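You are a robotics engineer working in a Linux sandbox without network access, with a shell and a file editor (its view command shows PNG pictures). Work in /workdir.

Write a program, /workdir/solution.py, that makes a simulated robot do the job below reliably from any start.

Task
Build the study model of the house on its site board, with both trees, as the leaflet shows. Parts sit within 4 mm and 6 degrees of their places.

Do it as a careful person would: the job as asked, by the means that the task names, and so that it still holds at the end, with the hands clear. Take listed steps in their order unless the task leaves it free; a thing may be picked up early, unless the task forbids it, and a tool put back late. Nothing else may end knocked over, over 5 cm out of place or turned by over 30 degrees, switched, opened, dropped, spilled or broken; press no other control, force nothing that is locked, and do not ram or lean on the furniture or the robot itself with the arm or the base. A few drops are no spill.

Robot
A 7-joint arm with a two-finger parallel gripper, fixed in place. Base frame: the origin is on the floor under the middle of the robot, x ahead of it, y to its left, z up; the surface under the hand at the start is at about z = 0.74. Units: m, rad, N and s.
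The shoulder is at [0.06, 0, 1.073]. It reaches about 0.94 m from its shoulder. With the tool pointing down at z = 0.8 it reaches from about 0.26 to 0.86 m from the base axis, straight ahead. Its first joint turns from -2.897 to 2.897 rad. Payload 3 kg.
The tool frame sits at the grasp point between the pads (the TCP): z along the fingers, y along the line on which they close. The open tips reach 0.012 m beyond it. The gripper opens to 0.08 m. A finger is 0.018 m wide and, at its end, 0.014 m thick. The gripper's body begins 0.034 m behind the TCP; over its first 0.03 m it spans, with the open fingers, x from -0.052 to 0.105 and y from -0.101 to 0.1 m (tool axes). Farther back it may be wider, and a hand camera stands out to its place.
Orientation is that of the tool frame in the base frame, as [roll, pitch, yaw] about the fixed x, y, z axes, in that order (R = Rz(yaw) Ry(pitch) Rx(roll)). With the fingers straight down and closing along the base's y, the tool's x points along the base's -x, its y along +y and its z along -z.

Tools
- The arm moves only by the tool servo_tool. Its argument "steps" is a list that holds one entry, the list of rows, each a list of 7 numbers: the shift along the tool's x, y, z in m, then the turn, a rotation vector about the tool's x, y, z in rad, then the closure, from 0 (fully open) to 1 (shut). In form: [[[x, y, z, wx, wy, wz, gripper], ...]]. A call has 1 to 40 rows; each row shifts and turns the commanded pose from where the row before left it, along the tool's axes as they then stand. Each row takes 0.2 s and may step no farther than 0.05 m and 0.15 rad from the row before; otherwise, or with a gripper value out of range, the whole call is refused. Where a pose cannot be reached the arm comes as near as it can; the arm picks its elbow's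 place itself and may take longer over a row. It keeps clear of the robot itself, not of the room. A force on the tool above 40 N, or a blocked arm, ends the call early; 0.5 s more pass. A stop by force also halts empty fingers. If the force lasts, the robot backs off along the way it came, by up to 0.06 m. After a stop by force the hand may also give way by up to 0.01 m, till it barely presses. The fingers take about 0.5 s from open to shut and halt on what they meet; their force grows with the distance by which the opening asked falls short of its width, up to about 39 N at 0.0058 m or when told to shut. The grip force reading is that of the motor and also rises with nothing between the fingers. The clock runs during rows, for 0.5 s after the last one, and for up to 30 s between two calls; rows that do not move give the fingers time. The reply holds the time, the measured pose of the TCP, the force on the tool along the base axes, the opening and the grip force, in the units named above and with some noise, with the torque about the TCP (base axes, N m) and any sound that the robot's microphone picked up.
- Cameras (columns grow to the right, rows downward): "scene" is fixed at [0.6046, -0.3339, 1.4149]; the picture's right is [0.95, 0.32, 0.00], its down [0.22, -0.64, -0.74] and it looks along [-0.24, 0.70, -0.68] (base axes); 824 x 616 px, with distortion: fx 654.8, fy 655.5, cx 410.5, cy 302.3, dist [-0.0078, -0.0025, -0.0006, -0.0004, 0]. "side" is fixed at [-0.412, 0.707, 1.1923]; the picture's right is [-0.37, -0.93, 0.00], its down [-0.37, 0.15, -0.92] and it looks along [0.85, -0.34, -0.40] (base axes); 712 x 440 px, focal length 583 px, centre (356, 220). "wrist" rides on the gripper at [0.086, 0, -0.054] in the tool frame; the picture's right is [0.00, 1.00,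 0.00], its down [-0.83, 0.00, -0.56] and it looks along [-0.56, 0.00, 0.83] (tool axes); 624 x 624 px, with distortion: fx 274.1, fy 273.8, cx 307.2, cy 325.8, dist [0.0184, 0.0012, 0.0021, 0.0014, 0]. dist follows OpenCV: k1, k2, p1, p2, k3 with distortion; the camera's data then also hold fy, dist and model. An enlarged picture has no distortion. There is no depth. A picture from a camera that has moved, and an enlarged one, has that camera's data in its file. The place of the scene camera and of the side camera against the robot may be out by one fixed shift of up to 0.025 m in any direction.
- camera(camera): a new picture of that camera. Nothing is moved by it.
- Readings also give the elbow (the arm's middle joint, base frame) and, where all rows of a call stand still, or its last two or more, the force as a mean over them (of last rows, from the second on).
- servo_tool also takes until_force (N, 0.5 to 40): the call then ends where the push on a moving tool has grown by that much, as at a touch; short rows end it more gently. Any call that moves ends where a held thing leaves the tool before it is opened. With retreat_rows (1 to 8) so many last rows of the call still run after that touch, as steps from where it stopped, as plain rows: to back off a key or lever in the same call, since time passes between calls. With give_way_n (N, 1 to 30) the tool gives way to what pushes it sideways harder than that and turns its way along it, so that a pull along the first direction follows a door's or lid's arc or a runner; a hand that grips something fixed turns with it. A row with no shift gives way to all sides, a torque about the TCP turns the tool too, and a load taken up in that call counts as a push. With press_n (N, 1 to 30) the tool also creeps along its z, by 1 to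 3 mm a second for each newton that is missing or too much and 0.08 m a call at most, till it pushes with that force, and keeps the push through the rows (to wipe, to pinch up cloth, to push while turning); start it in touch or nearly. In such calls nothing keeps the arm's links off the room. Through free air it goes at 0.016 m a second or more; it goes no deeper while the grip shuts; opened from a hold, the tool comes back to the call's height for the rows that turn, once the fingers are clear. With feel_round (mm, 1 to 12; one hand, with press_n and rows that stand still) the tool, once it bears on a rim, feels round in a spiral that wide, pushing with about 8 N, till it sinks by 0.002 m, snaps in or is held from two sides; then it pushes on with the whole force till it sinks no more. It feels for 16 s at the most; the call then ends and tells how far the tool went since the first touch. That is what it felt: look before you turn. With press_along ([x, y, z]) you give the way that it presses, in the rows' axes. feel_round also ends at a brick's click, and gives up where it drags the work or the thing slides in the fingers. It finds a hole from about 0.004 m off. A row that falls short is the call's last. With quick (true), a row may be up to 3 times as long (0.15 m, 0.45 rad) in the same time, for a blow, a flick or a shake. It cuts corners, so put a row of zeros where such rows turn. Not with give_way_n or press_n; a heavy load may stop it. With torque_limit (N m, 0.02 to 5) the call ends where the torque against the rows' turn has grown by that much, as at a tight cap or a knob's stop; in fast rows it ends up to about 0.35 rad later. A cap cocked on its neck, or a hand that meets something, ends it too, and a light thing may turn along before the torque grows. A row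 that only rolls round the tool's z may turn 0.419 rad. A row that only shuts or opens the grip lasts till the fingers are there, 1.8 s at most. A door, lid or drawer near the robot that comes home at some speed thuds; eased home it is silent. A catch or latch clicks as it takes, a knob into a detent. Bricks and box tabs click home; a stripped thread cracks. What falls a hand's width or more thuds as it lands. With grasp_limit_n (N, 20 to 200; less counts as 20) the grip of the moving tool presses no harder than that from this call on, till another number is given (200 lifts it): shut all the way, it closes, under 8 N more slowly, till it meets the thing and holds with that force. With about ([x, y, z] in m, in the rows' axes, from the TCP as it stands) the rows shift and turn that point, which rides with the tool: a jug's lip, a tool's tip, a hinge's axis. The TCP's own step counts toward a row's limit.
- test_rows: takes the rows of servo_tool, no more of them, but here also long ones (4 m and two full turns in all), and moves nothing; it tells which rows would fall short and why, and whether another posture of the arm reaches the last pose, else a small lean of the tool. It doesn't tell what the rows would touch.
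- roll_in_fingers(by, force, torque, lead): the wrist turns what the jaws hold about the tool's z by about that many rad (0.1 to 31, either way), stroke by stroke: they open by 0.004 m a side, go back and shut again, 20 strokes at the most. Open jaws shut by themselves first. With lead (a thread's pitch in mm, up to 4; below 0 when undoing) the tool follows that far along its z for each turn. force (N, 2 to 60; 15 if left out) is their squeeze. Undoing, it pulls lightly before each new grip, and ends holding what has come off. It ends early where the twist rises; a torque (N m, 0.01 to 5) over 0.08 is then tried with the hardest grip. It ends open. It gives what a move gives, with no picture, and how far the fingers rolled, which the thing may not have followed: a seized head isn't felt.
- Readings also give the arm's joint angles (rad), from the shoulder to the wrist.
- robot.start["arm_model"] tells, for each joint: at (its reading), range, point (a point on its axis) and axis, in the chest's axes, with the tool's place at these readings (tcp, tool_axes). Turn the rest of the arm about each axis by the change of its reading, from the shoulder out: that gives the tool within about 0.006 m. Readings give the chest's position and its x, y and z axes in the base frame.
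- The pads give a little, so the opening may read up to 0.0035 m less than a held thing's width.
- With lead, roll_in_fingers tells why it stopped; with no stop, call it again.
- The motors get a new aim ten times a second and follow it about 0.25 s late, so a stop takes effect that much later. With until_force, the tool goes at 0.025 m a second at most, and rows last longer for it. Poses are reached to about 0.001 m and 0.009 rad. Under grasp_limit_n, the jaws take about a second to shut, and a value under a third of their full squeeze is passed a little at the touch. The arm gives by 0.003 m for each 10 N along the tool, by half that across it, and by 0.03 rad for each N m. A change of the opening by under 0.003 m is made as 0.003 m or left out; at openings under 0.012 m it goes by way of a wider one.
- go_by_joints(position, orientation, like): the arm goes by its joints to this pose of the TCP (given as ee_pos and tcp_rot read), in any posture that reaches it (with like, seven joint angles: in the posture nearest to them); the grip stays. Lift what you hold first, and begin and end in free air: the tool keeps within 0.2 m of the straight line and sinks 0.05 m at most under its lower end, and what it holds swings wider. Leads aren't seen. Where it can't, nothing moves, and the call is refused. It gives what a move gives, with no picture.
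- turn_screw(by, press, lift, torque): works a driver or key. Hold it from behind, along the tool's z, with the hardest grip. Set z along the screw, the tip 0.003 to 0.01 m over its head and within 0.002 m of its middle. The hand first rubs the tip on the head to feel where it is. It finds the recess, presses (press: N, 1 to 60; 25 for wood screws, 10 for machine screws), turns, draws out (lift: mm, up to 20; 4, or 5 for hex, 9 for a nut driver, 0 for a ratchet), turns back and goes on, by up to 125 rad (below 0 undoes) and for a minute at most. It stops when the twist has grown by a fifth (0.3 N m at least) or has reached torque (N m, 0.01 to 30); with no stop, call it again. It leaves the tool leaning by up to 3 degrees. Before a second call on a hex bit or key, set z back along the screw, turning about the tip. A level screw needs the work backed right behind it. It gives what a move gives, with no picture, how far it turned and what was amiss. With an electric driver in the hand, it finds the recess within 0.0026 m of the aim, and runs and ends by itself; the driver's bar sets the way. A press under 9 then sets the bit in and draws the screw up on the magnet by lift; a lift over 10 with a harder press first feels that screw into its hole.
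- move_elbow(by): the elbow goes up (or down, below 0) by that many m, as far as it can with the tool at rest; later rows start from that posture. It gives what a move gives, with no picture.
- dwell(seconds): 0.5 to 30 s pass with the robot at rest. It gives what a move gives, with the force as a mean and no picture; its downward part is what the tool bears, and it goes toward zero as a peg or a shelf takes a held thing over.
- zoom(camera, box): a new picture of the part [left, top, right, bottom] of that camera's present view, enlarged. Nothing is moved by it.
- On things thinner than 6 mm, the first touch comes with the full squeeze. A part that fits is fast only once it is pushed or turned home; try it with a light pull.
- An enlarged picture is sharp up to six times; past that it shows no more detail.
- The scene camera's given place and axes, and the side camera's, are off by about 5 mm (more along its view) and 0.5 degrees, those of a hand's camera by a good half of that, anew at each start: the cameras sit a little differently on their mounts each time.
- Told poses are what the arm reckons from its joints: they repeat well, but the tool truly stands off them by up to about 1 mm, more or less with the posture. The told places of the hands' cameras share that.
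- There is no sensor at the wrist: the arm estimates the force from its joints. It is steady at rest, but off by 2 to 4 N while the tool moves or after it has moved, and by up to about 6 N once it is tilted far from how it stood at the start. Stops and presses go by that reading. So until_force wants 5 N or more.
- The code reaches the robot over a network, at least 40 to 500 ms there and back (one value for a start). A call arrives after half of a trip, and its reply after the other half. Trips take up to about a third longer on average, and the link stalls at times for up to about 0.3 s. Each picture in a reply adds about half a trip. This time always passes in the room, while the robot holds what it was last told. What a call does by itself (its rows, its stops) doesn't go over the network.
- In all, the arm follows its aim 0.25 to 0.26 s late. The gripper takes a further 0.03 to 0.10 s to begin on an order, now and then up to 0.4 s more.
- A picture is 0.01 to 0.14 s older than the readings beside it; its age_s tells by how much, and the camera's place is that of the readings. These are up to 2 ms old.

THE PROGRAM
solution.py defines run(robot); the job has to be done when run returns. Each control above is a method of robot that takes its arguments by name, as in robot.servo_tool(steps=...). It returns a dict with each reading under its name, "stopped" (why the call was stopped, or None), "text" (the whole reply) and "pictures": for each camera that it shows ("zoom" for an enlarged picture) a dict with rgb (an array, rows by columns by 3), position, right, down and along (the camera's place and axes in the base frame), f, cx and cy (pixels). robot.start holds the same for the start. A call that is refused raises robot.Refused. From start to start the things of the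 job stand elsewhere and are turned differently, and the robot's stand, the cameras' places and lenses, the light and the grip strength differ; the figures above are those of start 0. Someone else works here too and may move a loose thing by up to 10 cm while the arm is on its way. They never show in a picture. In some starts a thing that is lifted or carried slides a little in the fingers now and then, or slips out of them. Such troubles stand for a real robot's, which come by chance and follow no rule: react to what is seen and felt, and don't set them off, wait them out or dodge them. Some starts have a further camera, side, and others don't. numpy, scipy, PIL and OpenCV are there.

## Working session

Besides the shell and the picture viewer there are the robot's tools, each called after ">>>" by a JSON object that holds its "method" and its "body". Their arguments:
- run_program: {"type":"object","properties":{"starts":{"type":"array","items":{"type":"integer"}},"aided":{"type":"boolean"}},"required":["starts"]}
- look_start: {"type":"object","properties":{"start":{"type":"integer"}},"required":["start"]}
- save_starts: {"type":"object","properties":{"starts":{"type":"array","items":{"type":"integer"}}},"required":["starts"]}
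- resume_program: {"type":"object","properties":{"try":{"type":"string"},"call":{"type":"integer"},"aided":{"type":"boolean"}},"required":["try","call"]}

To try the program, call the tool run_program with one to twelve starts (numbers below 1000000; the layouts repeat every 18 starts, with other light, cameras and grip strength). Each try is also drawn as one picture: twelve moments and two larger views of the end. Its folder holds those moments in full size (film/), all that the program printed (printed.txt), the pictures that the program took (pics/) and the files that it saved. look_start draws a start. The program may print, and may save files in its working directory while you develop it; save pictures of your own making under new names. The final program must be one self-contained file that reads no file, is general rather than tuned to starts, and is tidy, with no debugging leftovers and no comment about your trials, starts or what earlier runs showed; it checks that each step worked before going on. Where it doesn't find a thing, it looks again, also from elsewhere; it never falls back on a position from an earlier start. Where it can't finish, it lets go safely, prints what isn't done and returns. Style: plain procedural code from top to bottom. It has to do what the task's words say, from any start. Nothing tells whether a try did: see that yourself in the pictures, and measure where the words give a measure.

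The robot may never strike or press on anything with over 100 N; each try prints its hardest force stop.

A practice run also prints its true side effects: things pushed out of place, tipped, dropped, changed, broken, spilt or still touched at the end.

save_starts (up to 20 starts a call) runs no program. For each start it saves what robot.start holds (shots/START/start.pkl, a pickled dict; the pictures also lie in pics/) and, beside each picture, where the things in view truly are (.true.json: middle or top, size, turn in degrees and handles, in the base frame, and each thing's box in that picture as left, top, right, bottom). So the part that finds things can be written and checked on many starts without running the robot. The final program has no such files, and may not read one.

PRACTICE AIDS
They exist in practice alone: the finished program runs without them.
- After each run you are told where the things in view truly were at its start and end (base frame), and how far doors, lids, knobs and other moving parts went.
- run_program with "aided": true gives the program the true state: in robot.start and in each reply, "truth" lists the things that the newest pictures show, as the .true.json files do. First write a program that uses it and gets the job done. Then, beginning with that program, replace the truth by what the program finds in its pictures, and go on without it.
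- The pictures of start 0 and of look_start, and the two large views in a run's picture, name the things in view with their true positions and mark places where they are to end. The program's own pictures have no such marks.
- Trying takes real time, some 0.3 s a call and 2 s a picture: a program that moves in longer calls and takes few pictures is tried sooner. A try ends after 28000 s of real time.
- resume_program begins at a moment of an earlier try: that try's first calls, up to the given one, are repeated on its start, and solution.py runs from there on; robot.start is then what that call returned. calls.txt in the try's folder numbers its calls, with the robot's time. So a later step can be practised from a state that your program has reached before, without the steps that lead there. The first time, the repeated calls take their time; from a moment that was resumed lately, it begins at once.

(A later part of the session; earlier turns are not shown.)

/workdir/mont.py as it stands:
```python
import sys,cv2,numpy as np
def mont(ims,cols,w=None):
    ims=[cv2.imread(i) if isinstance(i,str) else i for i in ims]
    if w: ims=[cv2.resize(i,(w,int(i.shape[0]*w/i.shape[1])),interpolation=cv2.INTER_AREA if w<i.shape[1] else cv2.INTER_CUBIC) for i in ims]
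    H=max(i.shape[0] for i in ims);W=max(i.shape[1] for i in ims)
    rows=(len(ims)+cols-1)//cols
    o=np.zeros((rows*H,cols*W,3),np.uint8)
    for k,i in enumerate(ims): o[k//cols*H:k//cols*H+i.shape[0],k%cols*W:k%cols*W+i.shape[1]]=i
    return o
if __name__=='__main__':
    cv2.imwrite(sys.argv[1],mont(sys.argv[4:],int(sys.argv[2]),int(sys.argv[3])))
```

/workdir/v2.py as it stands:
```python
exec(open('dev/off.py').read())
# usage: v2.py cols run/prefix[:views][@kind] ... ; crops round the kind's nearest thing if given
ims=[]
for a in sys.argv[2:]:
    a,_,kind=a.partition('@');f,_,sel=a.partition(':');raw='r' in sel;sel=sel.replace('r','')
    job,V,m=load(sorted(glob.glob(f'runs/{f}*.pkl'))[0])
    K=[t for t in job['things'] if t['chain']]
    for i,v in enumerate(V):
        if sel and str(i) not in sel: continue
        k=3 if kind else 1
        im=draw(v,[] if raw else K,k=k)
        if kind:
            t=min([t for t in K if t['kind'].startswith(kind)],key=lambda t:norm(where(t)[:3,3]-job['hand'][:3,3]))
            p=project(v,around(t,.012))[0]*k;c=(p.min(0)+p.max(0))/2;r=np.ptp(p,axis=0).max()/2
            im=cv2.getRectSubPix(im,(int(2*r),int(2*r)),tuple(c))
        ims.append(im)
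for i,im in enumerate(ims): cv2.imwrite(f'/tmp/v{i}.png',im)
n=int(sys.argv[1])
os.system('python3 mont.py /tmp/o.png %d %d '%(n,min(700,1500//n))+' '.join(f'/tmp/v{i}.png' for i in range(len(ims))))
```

>>> {"method": "run_program", "body": {"starts": [36,38,40,41,46,47], "aided": true}}

```text
start 36: the program ran to its end; ended at 1000 s after 870 calls; force stops 0; side effects: none; picture: runs/032_start36/film.png
truly, at the start (base frame, m): site board middle [0.411, 0.438, 0.749], turned 139.0 degrees; window wall middle [0.241, 0.721, 0.778], turned -54.0 degrees; red wall middle [0.159, 0.715, 0.778], turned -54.0 degrees; blue wall middle [0.151, 0.606, 0.778], turned -54.0 degrees; model column middle [0.559, 0.31, 0.782], turned -47.0 degrees; model column middle [0.593, 0.274, 0.782], turned -47.0 degrees; model column middle [0.599, 0.348, 0.782], turned -47.0 degrees; model column middle [0.633, 0.312, 0.782], turned -47.0 degrees; model staircase middle [0.455, 0.181, 0.778], turned 23.0 degrees; long floor slab middle [0.584, 0.115, 0.746], turned 140.0 degrees; terrace slab middle [0.111, 0.489, 0.746], turned 142.0 degrees; notched wall middle [0.208, 0.646, 0.772], turned -54.0 degrees; notched wall middle [0.102, 0.674, 0.772], turned -54.0 degrees; roof beam middle [0.297, 0.222, 0.748], turned -50.0 degrees; roof beam middle [0.292, 0.325, 0.748], turned 112.0 degrees; roof slab middle [0.533, 0.042, 0.757], turned -45.0 degrees
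truly, at the end (base frame, m): site board middle [0.411, 0.438, 0.749], turned 139.0 degrees; window wall middle [0.398, 0.369, 0.78], turned 139.0 degrees; red wall middle [0.458, 0.34, 0.78], turned -131.0 degrees; blue wall middle [0.37, 0.456, 0.78], turned -41.0 degrees; model column middle [0.428, 0.388, 0.784], turned 48.0 degrees; model column middle [0.416, 0.53, 0.784], turned -42.0 degrees; model column middle [0.44, 0.509, 0.784], turned 49.0 degrees; model column middle [0.332, 0.433, 0.784], turned 49.0 degrees; model staircase middle [0.453, 0.454, 0.786], turned 139.0 degrees; long floor slab middle [0.399, 0.393, 0.818], turned 138.0 degrees; terrace slab middle [0.404, 0.492, 0.818], turned 139.0 degrees; notched wall middle [0.448, 0.35, 0.843], turned -132.0 degrees; notched wall middle [0.365, 0.423, 0.843], turned -132.0 degrees; roof beam middle [0.417, 0.398, 0.868], turned -42.0 degrees; roof beam middle [0.397, 0.376, 0.868], turned 138.0 degrees; roof slab middle [0.407, 0.387, 0.882], turned -41.0 degrees
actions [1, 1, 1, 1, 1, 1, 1, 1, 2, 1, 1, 1, 1, 1, 1, 1, 1] time 1105 pics 253

start 38: the program ran to its end; ended at 1165 s after 1107 calls; force stops 0; side effects: none; picture: runs/032_start38/film.png
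truly, at the start (base frame, m): site board middle [0.548, 0.39, 0.749], turned -47.0 degrees; window wall middle [0.41, 0.666, 0.778], turned -62.0 degrees; red wall middle [0.328, 0.67, 0.778], turned -62.0 degrees; blue wall middle [0.306, 0.563, 0.778], turned -62.0 degrees; model column middle [0.688, 0.21, 0.782], turned -48.0 degrees; model column middle [0.721, 0.172, 0.782], turned -48.0 degrees; model column middle [0.729, 0.246, 0.782], turned -48.0 degrees; model column middle [0.762, 0.209, 0.782], turned -48.0 degrees; model staircase middle [0.906, 0.205, 0.778], turned 103.0 degrees; long floor slab middle [0.687, 0.076, 0.746], turned -40.0 degrees; terrace slab middle [0.213, 0.486, 0.746], turned -92.0 degrees; notched wall middle [0.368, 0.596, 0.772], turned -62.0 degrees; notched wall middle [0.266, 0.637, 0.772], turned -62.0 degrees; roof beam middle [0.385, 0.301, 0.748], turned -86.0 degrees; roof beam middle [0.532, 0.168, 0.748], turned -3.0 degrees; roof slab middle [0.625, 0.014, 0.757], turned 142.0 degrees
truly, at the end (base frame, m): site board middle [0.548, 0.39, 0.749], turned -47.0 degrees; window wall middle [0.567, 0.458, 0.78], turned -47.0 degrees; red wall middle [0.51, 0.492, 0.78], turned -137.0 degrees; blue wall middle [0.586, 0.369, 0.78], turned -47.0 degrees; model column middle [0.536, 0.441, 0.784], turned -47.0 degrees; model column middle [0.513, 0.322, 0.784], turned -46.0 degrees; model column middle [0.627, 0.388, 0.784], turned 43.0 degrees; model column middle [0.535, 0.299, 0.784], turned 132.0 degrees; model staircase middle [0.504, 0.379, 0.786], turned -47.0 degrees; long floor slab middle [0.566, 0.435, 0.818], turned -47.0 degrees; terrace slab middle [0.551, 0.335, 0.818], turned -47.0 degrees; notched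 wall middle [0.521, 0.482, 0.843], turned -137.0 degrees; notched wall middle [0.596, 0.402, 0.843], turned -137.0 degrees; roof beam middle [0.548, 0.432, 0.868], turned -47.0 degrees; roof beam middle [0.57, 0.453, 0.868], turned 133.0 degrees; roof slab middle [0.559, 0.442, 0.882], turned -47.0 degrees
actions [1, 1, 1, 1, 1, 1, 1, 2, 1, 1, 1, 1, 1, 1, 1, 1, 1] time 1283 pics 306

start 40: the program ran to its end; ended at 1085 s after 1025 calls; force stops 0; side effects: none; picture: runs/032_start40/film.png
truly, at the start (base frame, m): site board middle [0.259, 0.496, 0.749], turned -44.0 degrees; window wall middle [0.074, 0.839, 0.778], turned -22.0 degrees; red wall middle [0.01, 0.79, 0.778], turned -22.0 degrees; blue wall middle [0.062, 0.694, 0.778], turned -22.0 degrees; model column middle [0.403, 0.361, 0.782], turned -45.0 degrees; model column middle [0.438, 0.325, 0.782], turned -45.0 degrees; model column middle [0.442, 0.4, 0.782], turned -45.0 degrees; model column middle [0.477, 0.364, 0.782], turned -45.0 degrees; model staircase middle [0.655, 0.485, 0.778], turned -86.0 degrees; long floor slab middle [0.506, 0.202, 0.746], turned -46.0 degrees; terrace slab middle [-0.129, 0.666, 0.746], turned -89.0 degrees; notched wall middle [0.088, 0.759, 0.772], turned -22.0 degrees; notched wall middle [-0.016, 0.725, 0.772], turned -22.0 degrees; roof beam middle [-0.007, 0.553, 0.748], turned 136.0 degrees; roof beam middle [0.252, 0.3, 0.748], turned 133.0 degrees; roof slab middle [0.381, 0.163, 0.757], turned 128.0 degrees
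truly, at the end (base frame, m): site board middle [0.259, 0.497, 0.749], turned -44.0 degrees; window wall middle [0.274, 0.565, 0.78], turned -44.0 degrees; red wall middle [0.215, 0.596, 0.78], turned 46.0 degrees; blue wall middle [0.298, 0.478, 0.78], turned -44.0 degrees; model column middle [0.244, 0.547, 0.784], turned -44.0 degrees; model column middle [0.228, 0.427, 0.784], turned 47.0 degrees; model column middle [0.338, 0.499, 0.784], turned -134.0 degrees; model column middle [0.251, 0.405, 0.784], turned -44.0 degrees; model staircase middle [0.216, 0.483, 0.786], turned -44.0 degrees; long floor slab middle [0.273, 0.542, 0.818], turned -44.0 degrees; terrace slab middle [0.265, 0.442, 0.818], turned -44.0 degrees; notched wall middle [0.226, 0.587, 0.843], turned 46.0 degrees; notched wall middle [0.306, 0.511, 0.843], turned -134.0 degrees; roof beam middle [0.276, 0.56, 0.868], turned 136.0 degrees; roof beam middle [0.255, 0.539, 0.868], turned -44.0 degrees; roof slab middle [0.266, 0.55, 0.882], turned -44.0 degrees
actions [1, 1, 2, 1, 1, 1, 1, 1, 1, 1, 1, 1, 2, 2, 1, 1, 1] time 1228 pics 295

start 41: the program ran to its end; ended at 1137 s after 1044 calls; force stops 0; side effects: none; picture: runs/032_start41/film.png
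truly, at the start (base frame, m): site board middle [0.495, -0.032, 0.749], turned -95.0 degrees; window wall middle [0.607, 0.253, 0.778], turned -105.0 degrees; red wall middle [0.55, 0.313, 0.778], turned -105.0 degrees; blue wall middle [0.461, 0.25, 0.778], turned -105.0 degrees; model column middle [0.482, -0.282, 0.782], turned -88.0 degrees; model column middle [0.484, -0.332, 0.782], turned -88.0 degrees; model column middle [0.537, -0.279, 0.782], turned -88.0 degrees; model column middle [0.539, -0.329, 0.782], turned -88.0 degrees; model staircase middle [0.694, -0.381, 0.778], turned -6.0 degrees; long floor slab middle [0.407, -0.361, 0.746], turned -92.0 degrees; terrace slab middle [0.328, 0.235, 0.746], turned 164.0 degrees; notched wall middle [0.528, 0.232, 0.772], turned -105.0 degrees; notched wall middle [0.483, 0.331, 0.772], turned -105.0 degrees; roof beam middle [0.329, -0.01, 0.748], turned 95.0 degrees; roof beam middle [0.285, -0.041, 0.748], turned 98.0 degrees; roof slab middle [0.314, -0.304, 0.757], turned 105.0 degrees
truly, at the end (base frame, m): site board middle [0.495, -0.032, 0.749], turned -95.0 degrees; window wall middle [0.558, 0.0, 0.78], turned -95.0 degrees; red wall middle [0.545, 0.065, 0.78], turned 176.0 degrees; blue wall middle [0.505, -0.075, 0.78], turned -94.0 degrees; model column middle [0.525, 0.011, 0.784], turned -95.0 degrees; model column middle [0.421, -0.052, 0.784], turned 174.0 degrees; model column middle [0.546, -0.091, 0.784], turned 176.0 degrees; model column middle [0.418, -0.084, 0.784], turned 86.0 degrees; model staircase middle [0.457, -0.007, 0.786], turned -95.0 degrees; long floor slab middle [0.539, -0.015, 0.818], turned -95.0 degrees; terrace slab middle [0.455, -0.07, 0.818], turned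 -94.0 degrees; notched wall middle [0.545, 0.05, 0.843], turned 175.0 degrees; notched wall middle [0.536, -0.06, 0.843], turned 175.0 degrees; roof beam middle [0.526, -0.004, 0.868], turned -95.0 degrees; roof beam middle [0.556, -0.006, 0.868], turned -95.0 degrees; roof slab middle [0.541, -0.005, 0.882], turned 85.0 degrees
actions [2, 1, 1, 1, 1, 1, 1, 1, 1, 1, 1, 1, 2, 1, 1, 1, 1] time 1253 pics 285

start 46: the program ran to its end; ended at 1560 s after 1003 calls; force stops 0; side effects: none; picture: runs/032_start46/film.png
truly, at the start (base frame, m): site board middle [0.452, 0.407, 0.749], turned 55.0 degrees; window wall middle [0.38, 0.66, 0.778], turned -52.0 degrees; red wall middle [0.299, 0.649, 0.778], turned -52.0 degrees; blue wall middle [0.296, 0.54, 0.778], turned -52.0 degrees; model column middle [0.576, 0.287, 0.782], turned -61.0 degrees; model column middle [0.6, 0.243, 0.782], turned -61.0 degrees; model column middle [0.624, 0.314, 0.782], turned -61.0 degrees; model column middle [0.648, 0.27, 0.782], turned -61.0 degrees; model staircase middle [0.846, 0.124, 0.778], turned 24.0 degrees; long floor slab middle [0.707, 0.027, 0.746], turned -136.0 degrees; terrace slab middle [0.064, 0.533, 0.746], turned 94.0 degrees; notched wall middle [0.351, 0.583, 0.772], turned -52.0 degrees; notched wall middle [0.244, 0.606, 0.772], turned -52.0 degrees; roof beam middle [0.254, 0.323, 0.748], turned -26.0 degrees; roof beam middle [0.405, 0.153, 0.748], turned -42.0 degrees; roof slab middle [0.562, 0.148, 0.757], turned 120.0 degrees
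truly, at the end (base frame, m): site board middle [0.452, 0.407, 0.749], turned 55.0 degrees; window wall middle [0.382, 0.412, 0.78], turned 55.0 degrees; red wall middle [0.36, 0.349, 0.78], turned -35.0 degrees; blue wall middle [0.465, 0.45, 0.78], turned -125.0 degrees; model column middle [0.544, 0.414, 0.784], turned 54.0 degrees; model column middle [0.438, 0.485, 0.784], turned -126.0 degrees; model column middle [0.405, 0.385, 0.784], turned 55.0 degrees; model column middle [0.526, 0.387, 0.784], turned 54.0 degrees; model staircase middle [0.473, 0.367, 0.786], turned 55.0 degrees; long floor slab middle [0.406, 0.415, 0.818], turned 55.0 degrees; terrace slab middle [0.506, 0.421, 0.818], turned 55.0 degrees; notched wall middle [0.432, 0.452, 0.843], turned -35.0 degrees; notched wall middle [0.369, 0.362, 0.843], turned 146.0 degrees; roof beam middle [0.413, 0.398, 0.868], turned -125.0 degrees; roof beam middle [0.388, 0.415, 0.868], turned 55.0 degrees; roof slab middle [0.401, 0.407, 0.882], turned -125.0 degrees
actions [1, 1, 1, 1, 1, 1, 1, 1, 1, 1, 1, 1, 2, 1, 1, 1, 1] time 1557 pics 278

start 47: the program ran to its end; ended at 1051 s after 965 calls; force stops 0; side effects: none; picture: runs/032_start47/film.png
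truly, at the start (base frame, m): site board middle [0.477, 0.46, 0.749], turned 140.0 degrees; window wall middle [0.388, 0.76, 0.778], turned -45.0 degrees; red wall middle [0.308, 0.74, 0.778], turned -45.0 degrees; blue wall middle [0.318, 0.632, 0.778], turned -45.0 degrees; model column middle [0.646, 0.297, 0.782], turned -43.0 degrees; model column middle [0.683, 0.262, 0.782], turned -43.0 degrees; model column middle [0.684, 0.337, 0.782], turned -43.0 degrees; model column middle [0.72, 0.303, 0.782], turned -43.0 degrees; model staircase middle [0.827, 0.198, 0.778], turned -168.0 degrees; long floor slab middle [0.647, 0.142, 0.746], turned -39.0 degrees; terrace slab middle [0.197, 0.6, 0.746], turned 175.0 degrees; notched wall middle [0.367, 0.681, 0.772], turned -45.0 degrees; notched wall middle [0.259, 0.691, 0.772], turned -45.0 degrees; roof beam middle [0.253, 0.422, 0.748], turned -83.0 degrees; roof beam middle [0.466, 0.239, 0.748], turned -73.0 degrees; roof slab middle [0.58, 0.065, 0.757], turned 122.0 degrees
truly, at the end (base frame, m): site board middle [0.477, 0.46, 0.749], turned 140.0 degrees; window wall middle [0.466, 0.391, 0.78], turned 140.0 degrees; red wall middle [0.526, 0.363, 0.78], turned -130.0 degrees; blue wall middle [0.436, 0.477, 0.78], turned -40.0 degrees; model column middle [0.494, 0.411, 0.784], turned 49.0 degrees; model column middle [0.503, 0.532, 0.784], turned 49.0 degrees; model column middle [0.398, 0.453, 0.784], turned 49.0 degrees; model column middle [0.479, 0.552, 0.784], turned -41.0 degrees; model staircase middle [0.519, 0.477, 0.786], turned 140.0 degrees; long floor slab middle [0.465, 0.414, 0.818], turned 140.0 degrees; terrace slab middle [0.468, 0.514, 0.818], turned 140.0 degrees; notched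 wall middle [0.515, 0.373, 0.843], turned -130.0 degrees; notched wall middle [0.43, 0.443, 0.843], turned -130.0 degrees; roof beam middle [0.482, 0.42, 0.868], turned 140.0 degrees; roof beam middle [0.463, 0.397, 0.868], turned -40.0 degrees; roof slab middle [0.473, 0.409, 0.882], turned 140.0 degrees
actions [1, 1, 1, 1, 1, 1, 1, 1, 1, 2, 1, 1, 1, 3, 1, 1, 1] time 1152 pics 278
```

```bash
cd /workdir; ./an 032 170; ls runs/032_start36 | grep -v pkl
```

```text
== 032_start36
[2 window] #45 SLID? 0.74 0.97
[8 long] #126 STOP stopped in row 4: the held thing left the tool; the commanded pose is now the measured one [0.5831, 0.1161, 0.8542] [1.3, 1.1, -0.4] 0.01
[8 long] #126 SETBACK the long slab slipped out of the fingers
[12 beam] #183 BLOCKED 15.11 left 3.51 4.0:0.1,-0.1,3.7 F-1 6.2:0.3,-0.4,6.2 F-1 8.4:0.2,-0.4,8.4 F-1 10.6:0.4,-0.4,9.9 F-0 12.7:0.1,-0.6,11.4 F3 14.9:-0.4,-0.8,11.6 F8
[12 beam] #190 BLOCKED 14.28 left 3.78 4.0:0.0,0.2,3.5 F2 6.0:0.0,0.4,6.2 F2 8.1:0.0,0.4,7.4 F3 10.1:-0.2,0.0,9.9 F2 12.2:-0.3,-0.1,10.5 F5
== 032_start38
[5 column] #90 BLOCKED 16.39 left 9.69 4.0:-0.1,0.3,4.5 F-1 6.4:-0.1,0.2,6.5 F-2 8.8:-0.1,0.2,6.7 F2
[5 column] #97 BLOCKED 15.83 left 9.13 4.0:0.1,0.0,3.6 F-2 6.3:0.1,0.0,6.6 F-1 8.6:0.1,0.0,6.7 F4
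[5 column] #100 BLOCKED 15.61 left 9.51 4.0:-0.1,-0.2,4.0 F-2 6.3:-0.1,0.0,6.1 F-2 8.5:-0.2,0.0,6.1 F3
[5 column] #103 BLOCKED 15.41 left 9.61 4.0:0.4,-0.2,3.8 F-1 6.2:0.2,-0.3,5.6 F0 8.5:0.3,-0.2,5.8 F4
[5 column] #106 BLOCKED 15.62 left 9.12 4.0:0.2,-0.3,3.4 F-0 6.3:-0.1,0.4,6.1 F-1 8.5:-0.3,0.3,6.5 F4
[7 staircase] #127 ASIDE staircase
[12 beam] #194 BLOCKED 15.01 left 3.01 4.0:0.1,0.1,4.3 F-1 6.2:0.0,-0.1,5.7 F-2 8.3:-0.2,-0.1,8.0 F-2 10.5:0.1,-0.2,9.9 F-0 12.7:-0.2,-0.4,11.1 F0 14.8:-0.5,0.0,12.0 F5
[12 beam] #204 BLOCKED 14.68 left 4.78 4.0:-0.2,-0.3,3.8 F-2 6.1:-0.1,-0.1,6.1 F-1 8.2:-0.2,-0.3,8.6 F0 10.3:-0.1,-0.6,9.9 F3 12.5:-0.2,-0.6,9.9 F5
[12 beam] #224 BLOCKED 17.66 left 4.14 4.0:-0.5,0.3,4.8 F-2 6.2:-0.2,0.3,7.1 F-1 8.5:-0.3,0.4,9.5 F-0 10.7:-0.4,0.4,11.3 F-2 12.9:-0.5,0.2,12.7 F-2 15.2:-0.6,-0.1,13.5 F2
[12 beam] #227 BLOCKED 15.8 left 3.4 4.0:-0.1,-0.2,4.4 F-1 6.3:0.0,-0.1,7.2 F-0 8.6:-0.2,-0.1,9.3 F-0 10.9:-0.2,-0.2,11.4 F-1 13.2:-0.4,0.0,12.1 F3 15.5:-1.3,-0.1,12.4 F8
[13 beam] #241 BLOCKED 15.28 left 2.98 4.0:-0.4,-0.1,4.4 F-1 6.2:-0.1,0.0,6.9 F-1 8.4:-0.1,-0.1,8.3 F-1 10.6:-0.2,0.1,10.8 F-1 12.9:-0.5,-0.4,11.9 F2 15.1:0.0,-1.0,12.3 F
[13 beam] #248 BLOCKED 14.86 left 4.26 4.0:-0.1,-0.1,3.7 F-1 6.1:0.0,-0.2,6.2 F-2 8.3:0.0,-0.3,8.6 F-1 10.4:0.2,-0.3,9.9 F-1 12.6:-0.2,-0.8,10.6 F3
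[13 beam] #251 BLOCKED 15.41 left 4.31 4.0:0.2,0.1,4.3 F-2 6.2:0.1,0.2,6.1 F-1 8.5:0.0,0.1,8.4 F-1 10.7:0.0,0.1,10.8 F-1 12.9:-0.2,-0.3,11.1 F2
[13 beam] #254 BLOCKED 15.42 left 4.82 4.0:0.0,0.1,4.2 F-2 6.2:0.1,0.0,6.9 F-2 8.5:0.1,-0.1,8.9 F-0 10.7:0.0,0.0,10.3 F-0 12.9:-0.5,-0.4,10.6 F2
== 032_start40
[0 blue] #24 SLID? 0.85 0.98
[2 window] #46 ASIDE window wall
[12 beam] #180 BLOCKED 15.75 left 4.55 4.0:0.1,0.2,4.1 F0 6.3:-0.1,0.2,6.1 F1 8.6:-0.2,-0.1,8.3 F1 10.9:-0.1,-0.1,10.5 F2 13.2:-0.4,-0.2,11.2 F5
[12 beam] #184 SLID? 0.71 0.91
[12 beam] #188 SLID? 0.77 0.92
[12 beam] #198 BLOCKED 14.71 left 3.21 4.0:0.0,0.1,3.1 F2 6.1:-0.3,-0.1,6.0 F2 8.2:-0.1,-0.1,8.0 F1 10.4:-0.2,-0.1,10.5 F1 12.5:0.4,-0.5,11.3 F3 14.6:0.1,-0.6,11.5 F8
[12 beam] #201 BLOCKED 15.28 left 3.38 4.0:-0.2,0.0,3.9 F2 6.2:-0.2,-0.2,6.4 F2 8.4:-0.4,-0.2,8.6 F1 10.6:-0.2,-0.2,11.0 F1 12.9:-0.6,-0.5,11.8 F5 15.1:-0.6,-0.8,11.9 F8
[12 beam] #204 BLOCKED 15.23 left 2.83 4.0:0.3,-0.2,3.5 F0 6.2:0.2,-0.1,5.9 F0 8.4:0.3,-0.3,8.7 F1 10.6:0.2,-0.5,11.0 F1 12.8:0.1,-0.7,12.2 F3 15.0:0.1,-0.5,12.4 F7
[12 beam] #207 BLOCKED 15.18 left 3.18 4.0:-0.2,0.2,3.4 F0 6.2:-0.1,-0.1,5.5 F0 8.4:-0.3,0.1,8.3 F-0 10.6:-0.1,-0.1,10.7 F0 12.8:0.0,-0.3,11.5 F2 15.0:0.1,-0.6,12.0 F6
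[12 beam] #210 BLOCKED 15.29 left 2.99 4.0:0.0,-0.1,4.2 F0 6.2:0.0,-0.2,6.5 F0 8.4:0.3,-0.4,9.0 F0 10.6:0.1,-0.3,10.2 F1 12.9:0.3,-0.7,11.9 F3 15.1:0.2,-0.8,12.3 F8
[12 beam] #210 SETBACK the beam does not go in
[12 beam] #219 BLOCKED 13.99 left 3.09 4.0:0.0,-0.1,3.3 F1 6.4:-0.1,-0.3,5.9 F2 8.8:0.2,-0.3,8.4 F2 11.2:0.1,-0.3,10.3 F2 13.6:-0.5,-0.1,10.9 F5
[13 beam] #233 STOP stopped in row 1: the held thing left the tool; the commanded pose is now the measured one [-0.0075, 0.5536, 0.7737] [1.9, 2.7, -0.7] 0.0
[13 beam] #233 SETBACK the beam slipped out of the fingers
== 032_start41
[0 blue] #22 STOP stopped in row 28: the held thing left the tool; the commanded pose is now the measured one [0.5045, -0.0745, 0.9012] [-1.0, 0.6, -1.2] 0.0
[0 blue] #22 SETBACK the blue wall slipped out of the fingers
[12 beam] #179 BLOCKED 14.78 left 1.88 4.0:-0.2,0.2,3.2 F-2 6.1:0.0,-0.2,5.4 F-0 8.3:0.0,-0.1,7.8 F1 10.4:-0.3,-0.2,9.8 F0 12.5:-0.4,0.2,11.1 F3 14.6:-0.2,0.5,12.9 F5
[12 beam] #189 BLOCKED 15.18 left 4.88 4.0:0.1,0.1,3.9 F1 6.2:0.4,-0.2,5.7 F1 8.4:0.3,-0.1,8.0 F0 10.6:0.1,-0.4,9.5 F5 12.8:0.1,0.0,10.3 F7
[12 beam] #192 BLOCKED 14.88 left 4.78 4.0:0.0,0.2,3.0 F-0 6.1:-0.1,-0.2,5.5 F-1 8.3:-0.4,0.7,7.6 F1 10.4:-0.3,0.1,9.1 F3 12.6:-0.5,0.2,10.1 F7
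[12 beam] #195 BLOCKED 15.13 left 10.93 4.0:-0.7,0.6,4.2 F-2
[12 beam] #198 BLOCKED 14.48 left 5.08 4.0:-0.1,0.4,3.8 F1 6.1:-0.2,0.2,5.4 F0 8.2:-0.1,0.1,7.2 F-0 10.2:-0.4,0.7,8.9 F2 12.3:-0.7,0.4,9.4 F4
[12 beam] #201 BLOCKED 15.18 left 4.98 4.0:-0.2,0.3,3.4 F-0 6.2:-0.4,0.3,5.5 F-0 8.4:0.4,0.5,8.0 F-0 10.6:0.5,0.6,10.0 F0 12.8:0.0,0.4,10.2 F6
[12 beam] #201 SETBACK the beam does not go in
[12 beam] #202 BLOCKED 4.83 left 1.93 4.0:-0.1,-0.1,2.9 F4 5.4:-0.1,-0.1,2.9 F5
[12 beam] #202 BLOCKED 1.95 left 1.95 1.9:0.0,-0.1,0.0 F10
[12 beam] #202 SETBACK the beam does not come down on the table
[12 beam] #202 STOP stopped in row 3: the force on the tool changed by as much as was asked; the commanded pose now lies on the row's line, as far along as the tool got [
[12 beam] #202 SETBACK the arm was stopped (stopped in row 3: the force on the tool changed by as much as was asked; the commanded pose now lies on the row's line, as far
[12 beam] #215 BLOCKED 15.22 left 2.52 4.0:0.2,0.2,3.7 F0 6.2:0.0,0.1,5.9 F-1 8.4:0.1,0.1,8.2 F-1 10.6:-0.1,0.1,10.3 F0 12.8:-0.1,0.1,11.5 F2 15.0:-0.8,0.3,12.7 F4
[12 beam] #222 BLOCKED 15.27 left 2.47 4.0:0.3,-0.2,3.9 F-0 6.2:0.3,0.1,6.6 F-0 8.4:0.2,-0.1,8.6 F-0 10.6:0.0,0.0,10.9 F-1 12.8:-0.2,-0.1,11.5 F1 15.1:-0.4,-0.1,12.8 F5
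== 032_start46
[6 column] #104 BLOCKED 15.66 left 9.36 4.0:0.1,0.0,4.0 F0 6.3:0.0,-0.1,6.3 F1 8.6:0.0,0.0,6.3 F5
[12 beam] #177 BLOCKED 15.05 left 2.25 4.0:0.1,0.4,4.4 F2 6.2:0.0,0.1,6.6 F1 8.4:-0.1,0.0,8.8 F0 10.5:-0.2,0.0,10.7 F-0 12.7:-0.2,0.2,11.8 F3 14.9:-0.2,0.4,12.8 F4
[12 beam] #184 BLOCKED 14.92 left 4.12 4.0:0.1,0.2,4.2 F1 6.2:-0.1,0.0,6.7 F2 8.3:0.0,0.1,8.0 F1 10.5:0.0,0.3,10.2 F0 12.6:-0.3,0.1,10.8 F4
[12 beam] #187 BLOCKED 14.86 left 4.26 4.0:0.0,0.2,3.9 F-1 6.1:-0.1,0.0,6.2 F-0 8.3:0.0,0.2,8.7 F-0 10.4:-0.4,0.1,10.2 F0 12.6:-0.6,0.1,10.6 F4
[12 beam] #190 BLOCKED 14.6 left 4.1 4.0:-0.1,-0.1,3.7 F0 6.1:-0.3,-0.1,5.8 F0 8.2:-0.3,-0.1,7.9 F0 10.3:-0.1,-0.1,9.9 F1 12.4:-0.3,-0.2,10.5 F4
[12 beam] #193 BLOCKED 15.13 left 4.73 4.0:-0.2,-0.1,4.4 F0 6.2:-0.2,-0.1,6.4 F0 8.4:-0.4,-0.3,8.6 F1 10.6:-0.4,0.0,10.2 F0 12.8:-0.8,-0.2,10.4 F4
[12 beam] #196 BLOCKED 14.88 left 4.08 4.0:-0.2,-0.2,4.0 F-2 6.1:-0.3,-0.3,6.5 F-0 8.3:-0.4,0.0,8.3 F0 10.4:-0.5,-0.2,10.3 F0 12.6:-0.4,-0.1,10.8 F3
[12 beam] #196 SETBACK the beam does not go in
[12 beam] #205 BLOCKED 14.46 left 3.96 4.0:0.2,0.1,3.8 F-1 6.1:0.0,-0.1,5.0 F-1 8.2:0.2,-0.3,7.3 F-1 10.2:-0.1,-0.2,9.5 F-0 12.3:-0.2,-0.1,10.5 F2
[12 beam] #212 BLOCKED 15.24 left 4.74 4.0:-0.2,0.3,4.3 F0 6.2:-0.2,-0.3,6.3 F-1 8.4:-0.2,-0.2,8.7 F-1 10.6:-0.4,-0.1,10.1 F-1 12.8:-0.5,-0.3,10.5 F4
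[12 beam] #215 BLOCKED 15.17 left 4.37 4.0:0.0,0.2,4.0 F0 6.2:-0.1,0.1,6.3 F1 8.4:-0.3,0.1,8.3 F-0 10.6:-0.2,-0.1,10.3 F1 12.8:-0.5,-0.2,10.8 F4
== 032_start47
[1 red] #34 SLID? 0.71 0.99
[5 column] #94 BLOCKED 14.75 left 9.45 4.0:-0.2,-0.1,3.7 F0 6.1:-0.4,-0.1,5.3 F2 8.2:-0.4,-0.1,5.3 F7
[9 terrace] #144 STOP stopped in row 4: the held thing left the tool; the commanded pose is now the measured one [0.1938, 0.5716, 0.8545] [-0.1, 0.5, 0.1] 0.0
[9 terrace] #144 SETBACK the terrace slab slipped out of the fingers
[12 beam] #190 BLOCKED 15.33 left 4.23 4.0:0.0,-0.2,3.8 F2 6.2:0.0,-0.2,6.1 F1 8.4:0.0,-0.4,8.6 F1 10.7:-0.1,-0.3,10.6 F2 12.9:-0.5,-0.4,11.1 F5
[12 beam] #197 BLOCKED 16.35 left 2.35 4.0:0.0,-0.1,4.5 F1 6.4:-0.2,0.1,6.7 F1 8.8:-0.2,0.0,8.9 F1 11.2:-0.3,0.1,11.8 F1 13.6:-0.4,-0.5,12.9 F3 16.0:-0.7,0.2,14.0 F6
[12 beam] #200 BLOCKED 15.78 left 3.78 4.0:0.2,0.2,3.4 F1 6.3:0.1,0.3,6.0 F1 8.6:-0.2,0.2,8.7 F1 10.9:-0.2,0.1,10.6 F1 13.2:-0.4,0.1,11.9 F3 15.5:-0.1,-0.4,12.0 F7
[12 beam] #203 BLOCKED 15.96 left 3.46 4.0:0.2,0.1,3.7 F0 6.3:-0.2,0.1,6.1 F0 8.7:-0.3,0.2,8.6 F0 11.0:-0.2,-0.1,11.1 F0 13.3:-0.3,-0.2,11.9 F2 15.6:-0.3,-0.1,12.5 F6
[13 beam] #213 STOP stopped in row 2: the force on the tool changed by as much as was asked; the commanded pose now lies on the row's line, as far along as the tool got [
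[13 beam] #213 SETBACK the arm was stopped (stopped in row 2: the force on the tool changed by as much as was asked; the commanded pose now lies on the row's line, as far
[13 beam] #215 REVIEW beam 0.25 0.43
[13 beam] #215 SETBACK the beam has been moved
[13 beam] #222 BLOCKED 14.57 left 4.17 4.0:0.2,0.0,3.6 F-1 6.1:0.1,-0.2,5.7 F-1 8.2:0.1,-0.2,7.2 F-1 10.3:-0.1,-0.2,9.6 F-1 12.4:-0.4,-0.5,10.4 F3
calls.txt
film
film.png
log.txt
pics
printed.txt
solution.py
```

View /workdir/runs/032_start47/film.png

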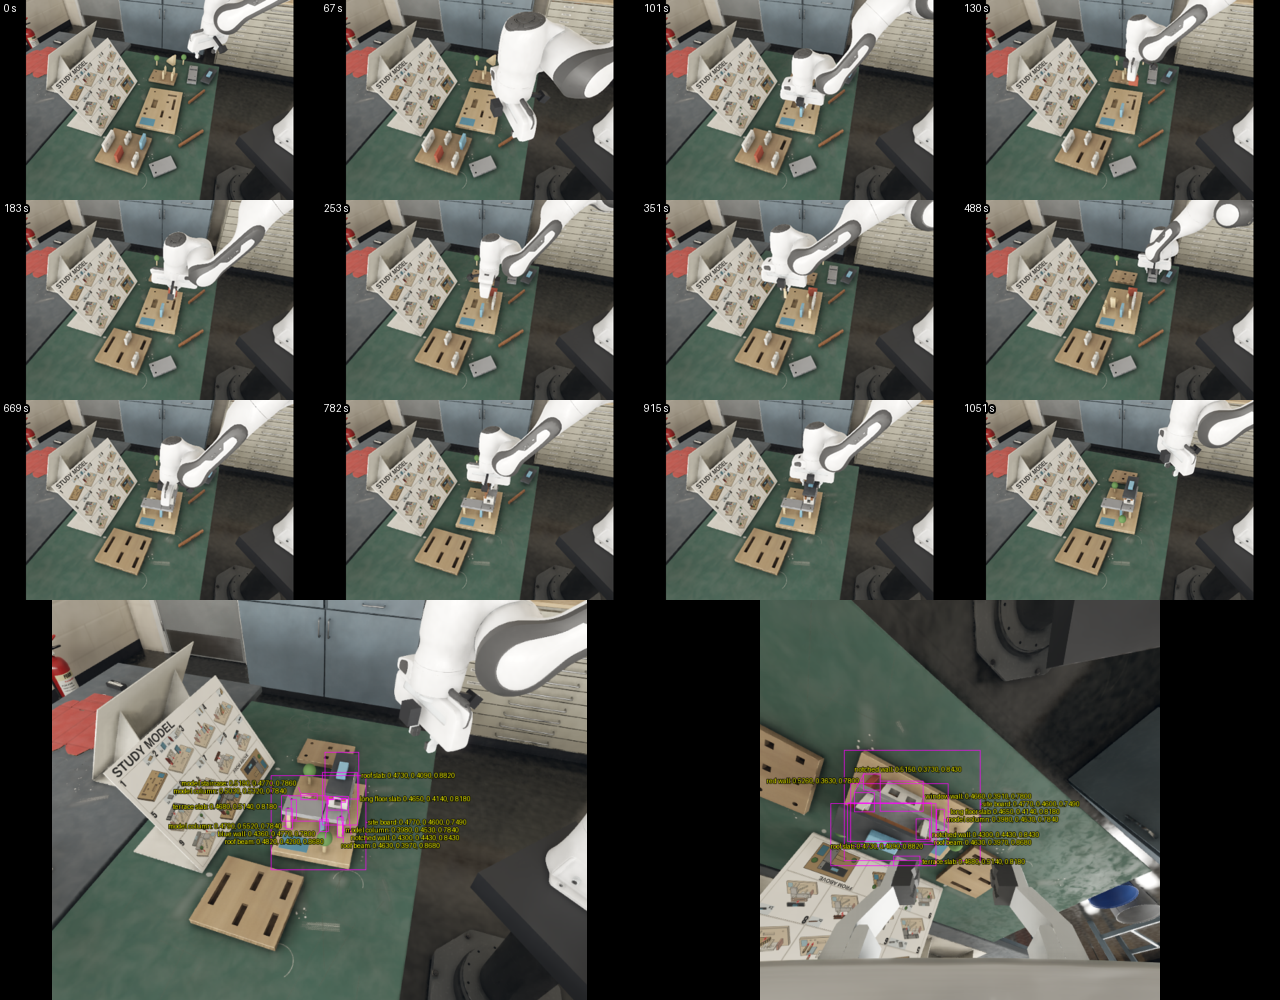

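```bash
cd /workdir; cat t22.py; ./lg 032_start46 | sed -n '/step 10 notched/,/step 13/p' | grep -v -E "grip|hold" | cut -c1-140 | head -60
```

```text
exec(open('dev/off.py').read())
import re
lo,hi=map(int,sys.argv[1].split('-'))
for r in sys.argv[2:]:
  for d in sorted(glob.glob(f'runs/{r}*')):
    log=open(d+'/log.txt').read()
    for f in sorted(glob.glob(d+'/*gauge.pkl')):
        job,V,m=load(f);n=m['number']
        if not lo<=n<=hi: continue
        part,board=job['held'],job['board'];c=job['count']
        res=re.findall(r'#%d (lower|BLOCKED) \S+ left (\S+)'%c,log)
        if not res: continue
        free=[part["link"], board["link"]] + view_links(V)
        fit(V, [part, board] + placed(job), free, known(job), (2.5, 1.5, 1))
        def rel(): s=seat_pose(job,n);return inv(nearest_twin(part['kind'],where(part),s))@s
        r0=rel();S=[t for t in placed(job) if t['step'] in STEPS[n][5]]
        for t in S: set_pose(t,where(t),(.7*MM,.7*MM,.2*MM,.01,.01,.5*MM/SHAPES[t['kind']]['bounds'][1,:2].max()),board['chain'])
        fit(V, [part, board] + placed(job), free+[t['link'] for t in S], known(job), (1.5, 1,1))
        e=to_six(inv(r0)@rel())*1000;R=min(SHAPES[part['kind']]['bounds'][1,:2].max(),.055)
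        print(d[-2:],c,n,*res[0],'| x %.2f y- %.2f y+ %.2f'%(e[0],e[1]-e[5]*R,e[1]+e[5]*R))
#148 === step 10 notched wall 1
#151 follow notched wall 0.99 [0.06 0.31 -0.04 0.12 -0.86 3.62]
#151 closed 11.5 38.2 [-1.4, -0.1, -1.3] [-0.48 -0.14 -1.12 -0.53 -4.86 0.95]
#155 gauge [0.07 0.26 15.69 -3.64 -3.12 0.64] board [-0.1 0.12 0.58] [0.97 0.97 0.9 0.94 0.99 0.97]
#155 settle 4 [0.08 -0.13 0. ]
#155 lower 15.39 left -0.11 4.0:0.1,0.0,4.1 F-2 6.2:0.1,0.0,6.4 F-1 8.5:0.1,-0.1,7.8 F-1 10.7:0.0,-0.1,10.5 F-2 12.9:0.2,-0.2,12.8 F-2 15.2:
#157 confirm 10 0.93 rival 0.98 0.78 [-0.29 0.67 4.54]
#159 confirm 10 0.98 rival 0.98 0.47 [-0.39 0.68 -0.3 ]
#159 === step 11 notched wall 1
#162 follow notched wall 0.99 [0.02 0.27 0.3 0.03 -0.65 8.94]
#162 closed 11.5 38.0 [-0.4, -1.8, 0.7] [0.82 0.66 0.31 -0.44 -0.65 2.84]
#166 gauge [-0.29 -1. 15.37 -4.79 -0.66 -2.37] board [0.08 -0.01 -0.08] [0.98 0.96 0.91 0.94 0.99 0.97]
#166 settle 11 [0.08 -0.07 -0.07]
#166 lower 15.82 left -0.08 4.0:0.0,0.1,4.6 F0 6.3:0.1,-0.3,7.2 F0 8.6:-0.1,-0.1,9.3 F0 10.9:0.0,-0.3,11.3 F0 13.2:-0.2,-0.2,13.8 F0 15.5:0.
#168 confirm 11 0.97 rival 0.97 1.08 [0.05 -0.01 0.4 ]
#170 confirm 11 0.97 rival 0.98 0.27 [-0.13 0.19 -2.01]
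#170 === step 12 beam 1
#173 follow beam 0.99 [0.07 -0.12 0. 0.01 -1.74 1.23]
#173 closed 9.4 38.0 [-0.8, -0.5, 1.4] [-0.12 -0.48 -0.09 -0.6 0.26 -0.95]
#177 gauge [0.34 0.91 15.3 -0.7 2.94 -8.34] board [-0.03 -0.03 0.23] [0.91 0.98 0.97 0.93 0.99 0.97]
#177 settle 14 [0.01 -0.16 -0.11]
#177 BLOCKED 15.05 left 2.25 4.0:0.1,0.4,4.4 F2 6.2:0.0,0.1,6.6 F1 8.4:-0.1,0.0,8.8 F0 10.5:-0.2,0.0,10.7 F-0 12.7:-0.2,0.2,11.8 F3 14.9:-0.
#184 gauge [1. -0.06 14.9 2. -1.43 3.94] board [0.15 0.1 -0.94] [0.9 0.98 0.97 0.9 0.99 0.97]
#184 settle 4 [0.03 0.06 0.09]
#184 BLOCKED 14.92 left 4.12 4.0:0.1,0.2,4.2 F1 6.2:-0.1,0.0,6.7 F2 8.3:0.0,0.1,8.0 F1 10.5:0.0,0.3,10.2 F0 12.6:-0.3,0.1,10.8 F4
#187 gauge [-0.3 0.74 14.84 1.1 -1.78 1.2 ] board [-0.01 -0.03 -0.21] [0.91 0.98 0.97 0.94 0.98 0.96]
#187 settle 1 [-0.01 -0.01 0.04]
#187 BLOCKED 14.86 left 4.26 4.0:0.0,0.2,3.9 F-1 6.1:-0.1,0.0,6.2 F-0 8.3:0.0,0.2,8.7 F-0 10.4:-0.4,0.1,10.2 F0 12.6:-0.6,0.1,10.6 F4
#190 gauge [-0.46 0.11 15.34 0.28 -1.85 0.93] board [-0.17 -0. -0.03] [0.89 0.98 0.95 0.94 0.98 0.97]
#190 settle 8 [-0.06 0.07 0.02]
#190 BLOCKED 14.6 left 4.1 4.0:-0.1,-0.1,3.7 F0 6.1:-0.3,-0.1,5.8 F0 8.2:-0.3,-0.1,7.9 F0 10.3:-0.1,-0.1,9.9 F1 12.4:-0.3,-0.2,10.5 F4
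#193 gauge [-0.82 1.13 15.37 0.42 -1.64 1.11] board [0.07 0.07 -0. ] [0.92 0.98 0.97 0.94 0.97 0.96]
#193 settle 3 [0.02 0.03 0.05]
#193 BLOCKED 15.13 left 4.73 4.0:-0.2,-0.1,4.4 F0 6.2:-0.2,-0.1,6.4 F0 8.4:-0.4,-0.3,8.6 F1 10.6:-0.4,0.0,10.2 F0 12.8:-0.8,-0.2,10.4 F4
#196 gauge [-1.26 1.08 15.23 0.7 -2.03 0.63] board [-0.12 0.07 -0.05] [0.93 0.98 0.97 0.95 0.98 0.96]
#196 settle 7 [-0.14 0.01 0.01]
#196 BLOCKED 14.88 left 4.08 4.0:-0.2,-0.2,4.0 F-2 6.1:-0.3,-0.3,6.5 F-0 8.3:-0.4,0.0,8.3 F0 10.4:-0.5,-0.2,10.3 F0 12.6:-0.4,-0.1,10.8 F3
#196 SETBACK the beam does not go in
#196 === step 12 beam 2
#197 lower 3.12 left -0.18 3.1:0.0,0.1,2.5 F-1 4.1:1.0,-0.1,3.3 F3
#198 follow beam 0.97 [0.82 0.48 -0.05 -0. -0.37 3.75]
#201 follow beam 0.98 [-0.45 0.01 -0.02 -0.02 0.65 0.16]
#201 closed 9.4 37.9 [0.5, -1.4, -1.2] [-0.12 -0.29 0.14 -1.62 1.72 0.32]
#205 gauge [0.33 -0.52 15.1 2.14 -0.95 1.61] board [0.03 -0.05 -0.08] [0.9 0.96 0.98 0.95 0.97 0.96]
#205 settle 4 [0.05 0.08 0.1 ]
#205 BLOCKED 14.46 left 3.96 4.0:0.2,0.1,3.8 F-1 6.1:0.0,-0.1,5.0 F-1 8.2:0.2,-0.3,7.3 F-1 10.2:-0.1,-0.2,9.5 F-0 12.3:-0.2,-0.1,10.5 F2
#212 gauge [-0.14 -0.33 15.3 3. -0.88 1.99] board [-0.13 -0.17 0.02] [0.83 0.94 0.97 0.96 0.97 0.96]
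#212 settle 3 [-0.07 -0.04 0.1 ]
#212 BLOCKED 15.24 left 4.74 4.0:-0.2,0.3,4.3 F0 6.2:-0.2,-0.3,6.3 F-1 8.4:-0.2,-0.2,8.7 F-1 10.6:-0.4,-0.1,10.1 F-1 12.8:-0.5,-0.3,10.5 F4
#215 gauge [0.03 -0.26 15.46 2.88 -0.19 2.7 ] board [0.05 -0.03 -0.18] [0.87 0.95 0.96 0.95 0.97 0.96]
#215 settle 9 [0.08 -0.08 -0.13]
#215 BLOCKED 15.17 left 4.37 4.0:0.0,0.2,4.0 F0 6.2:-0.1,0.1,6.3 F1 8.4:-0.3,0.1,8.3 F-0 10.6:-0.2,-0.1,10.3 F1 12.8:-0.5,-0.2,10.8 F4
#218 gauge [0.19 -0.28 15.33 2.4 -0.48 -2.01] board [0.06 0.15 -0.22] [0.87 0.97 0.97 0.88 0.98 0.96]
#218 settle 4 [-0.07 -0.01 -0.04]
#218 lower 14.63 left 0.13 4.0:0.2,0.3,3.5 F0 6.1:-0.1,0.2,6.0 F1 8.2:0.0,0.1,7.9 F1 10.3:-0.2,0.0,10.2 F0 12.4:-0.1,0.0,12.6 F1 14.5:-0.1,0
#220 confirm 12 0.89 rival 0.85 1.69 [0.13 0.05 7.5 ]
#222 confirm 12 0.96 rival 0.97 0.45 [0.18 -0.07 7.27]
#222 === step 13 beam 1
```

```bash
cd /workdir; python3 v2.py 2 032_start46/187_gauge@beam 032_start46/187_gauge:0r@beam
```

```text
(no output)
```

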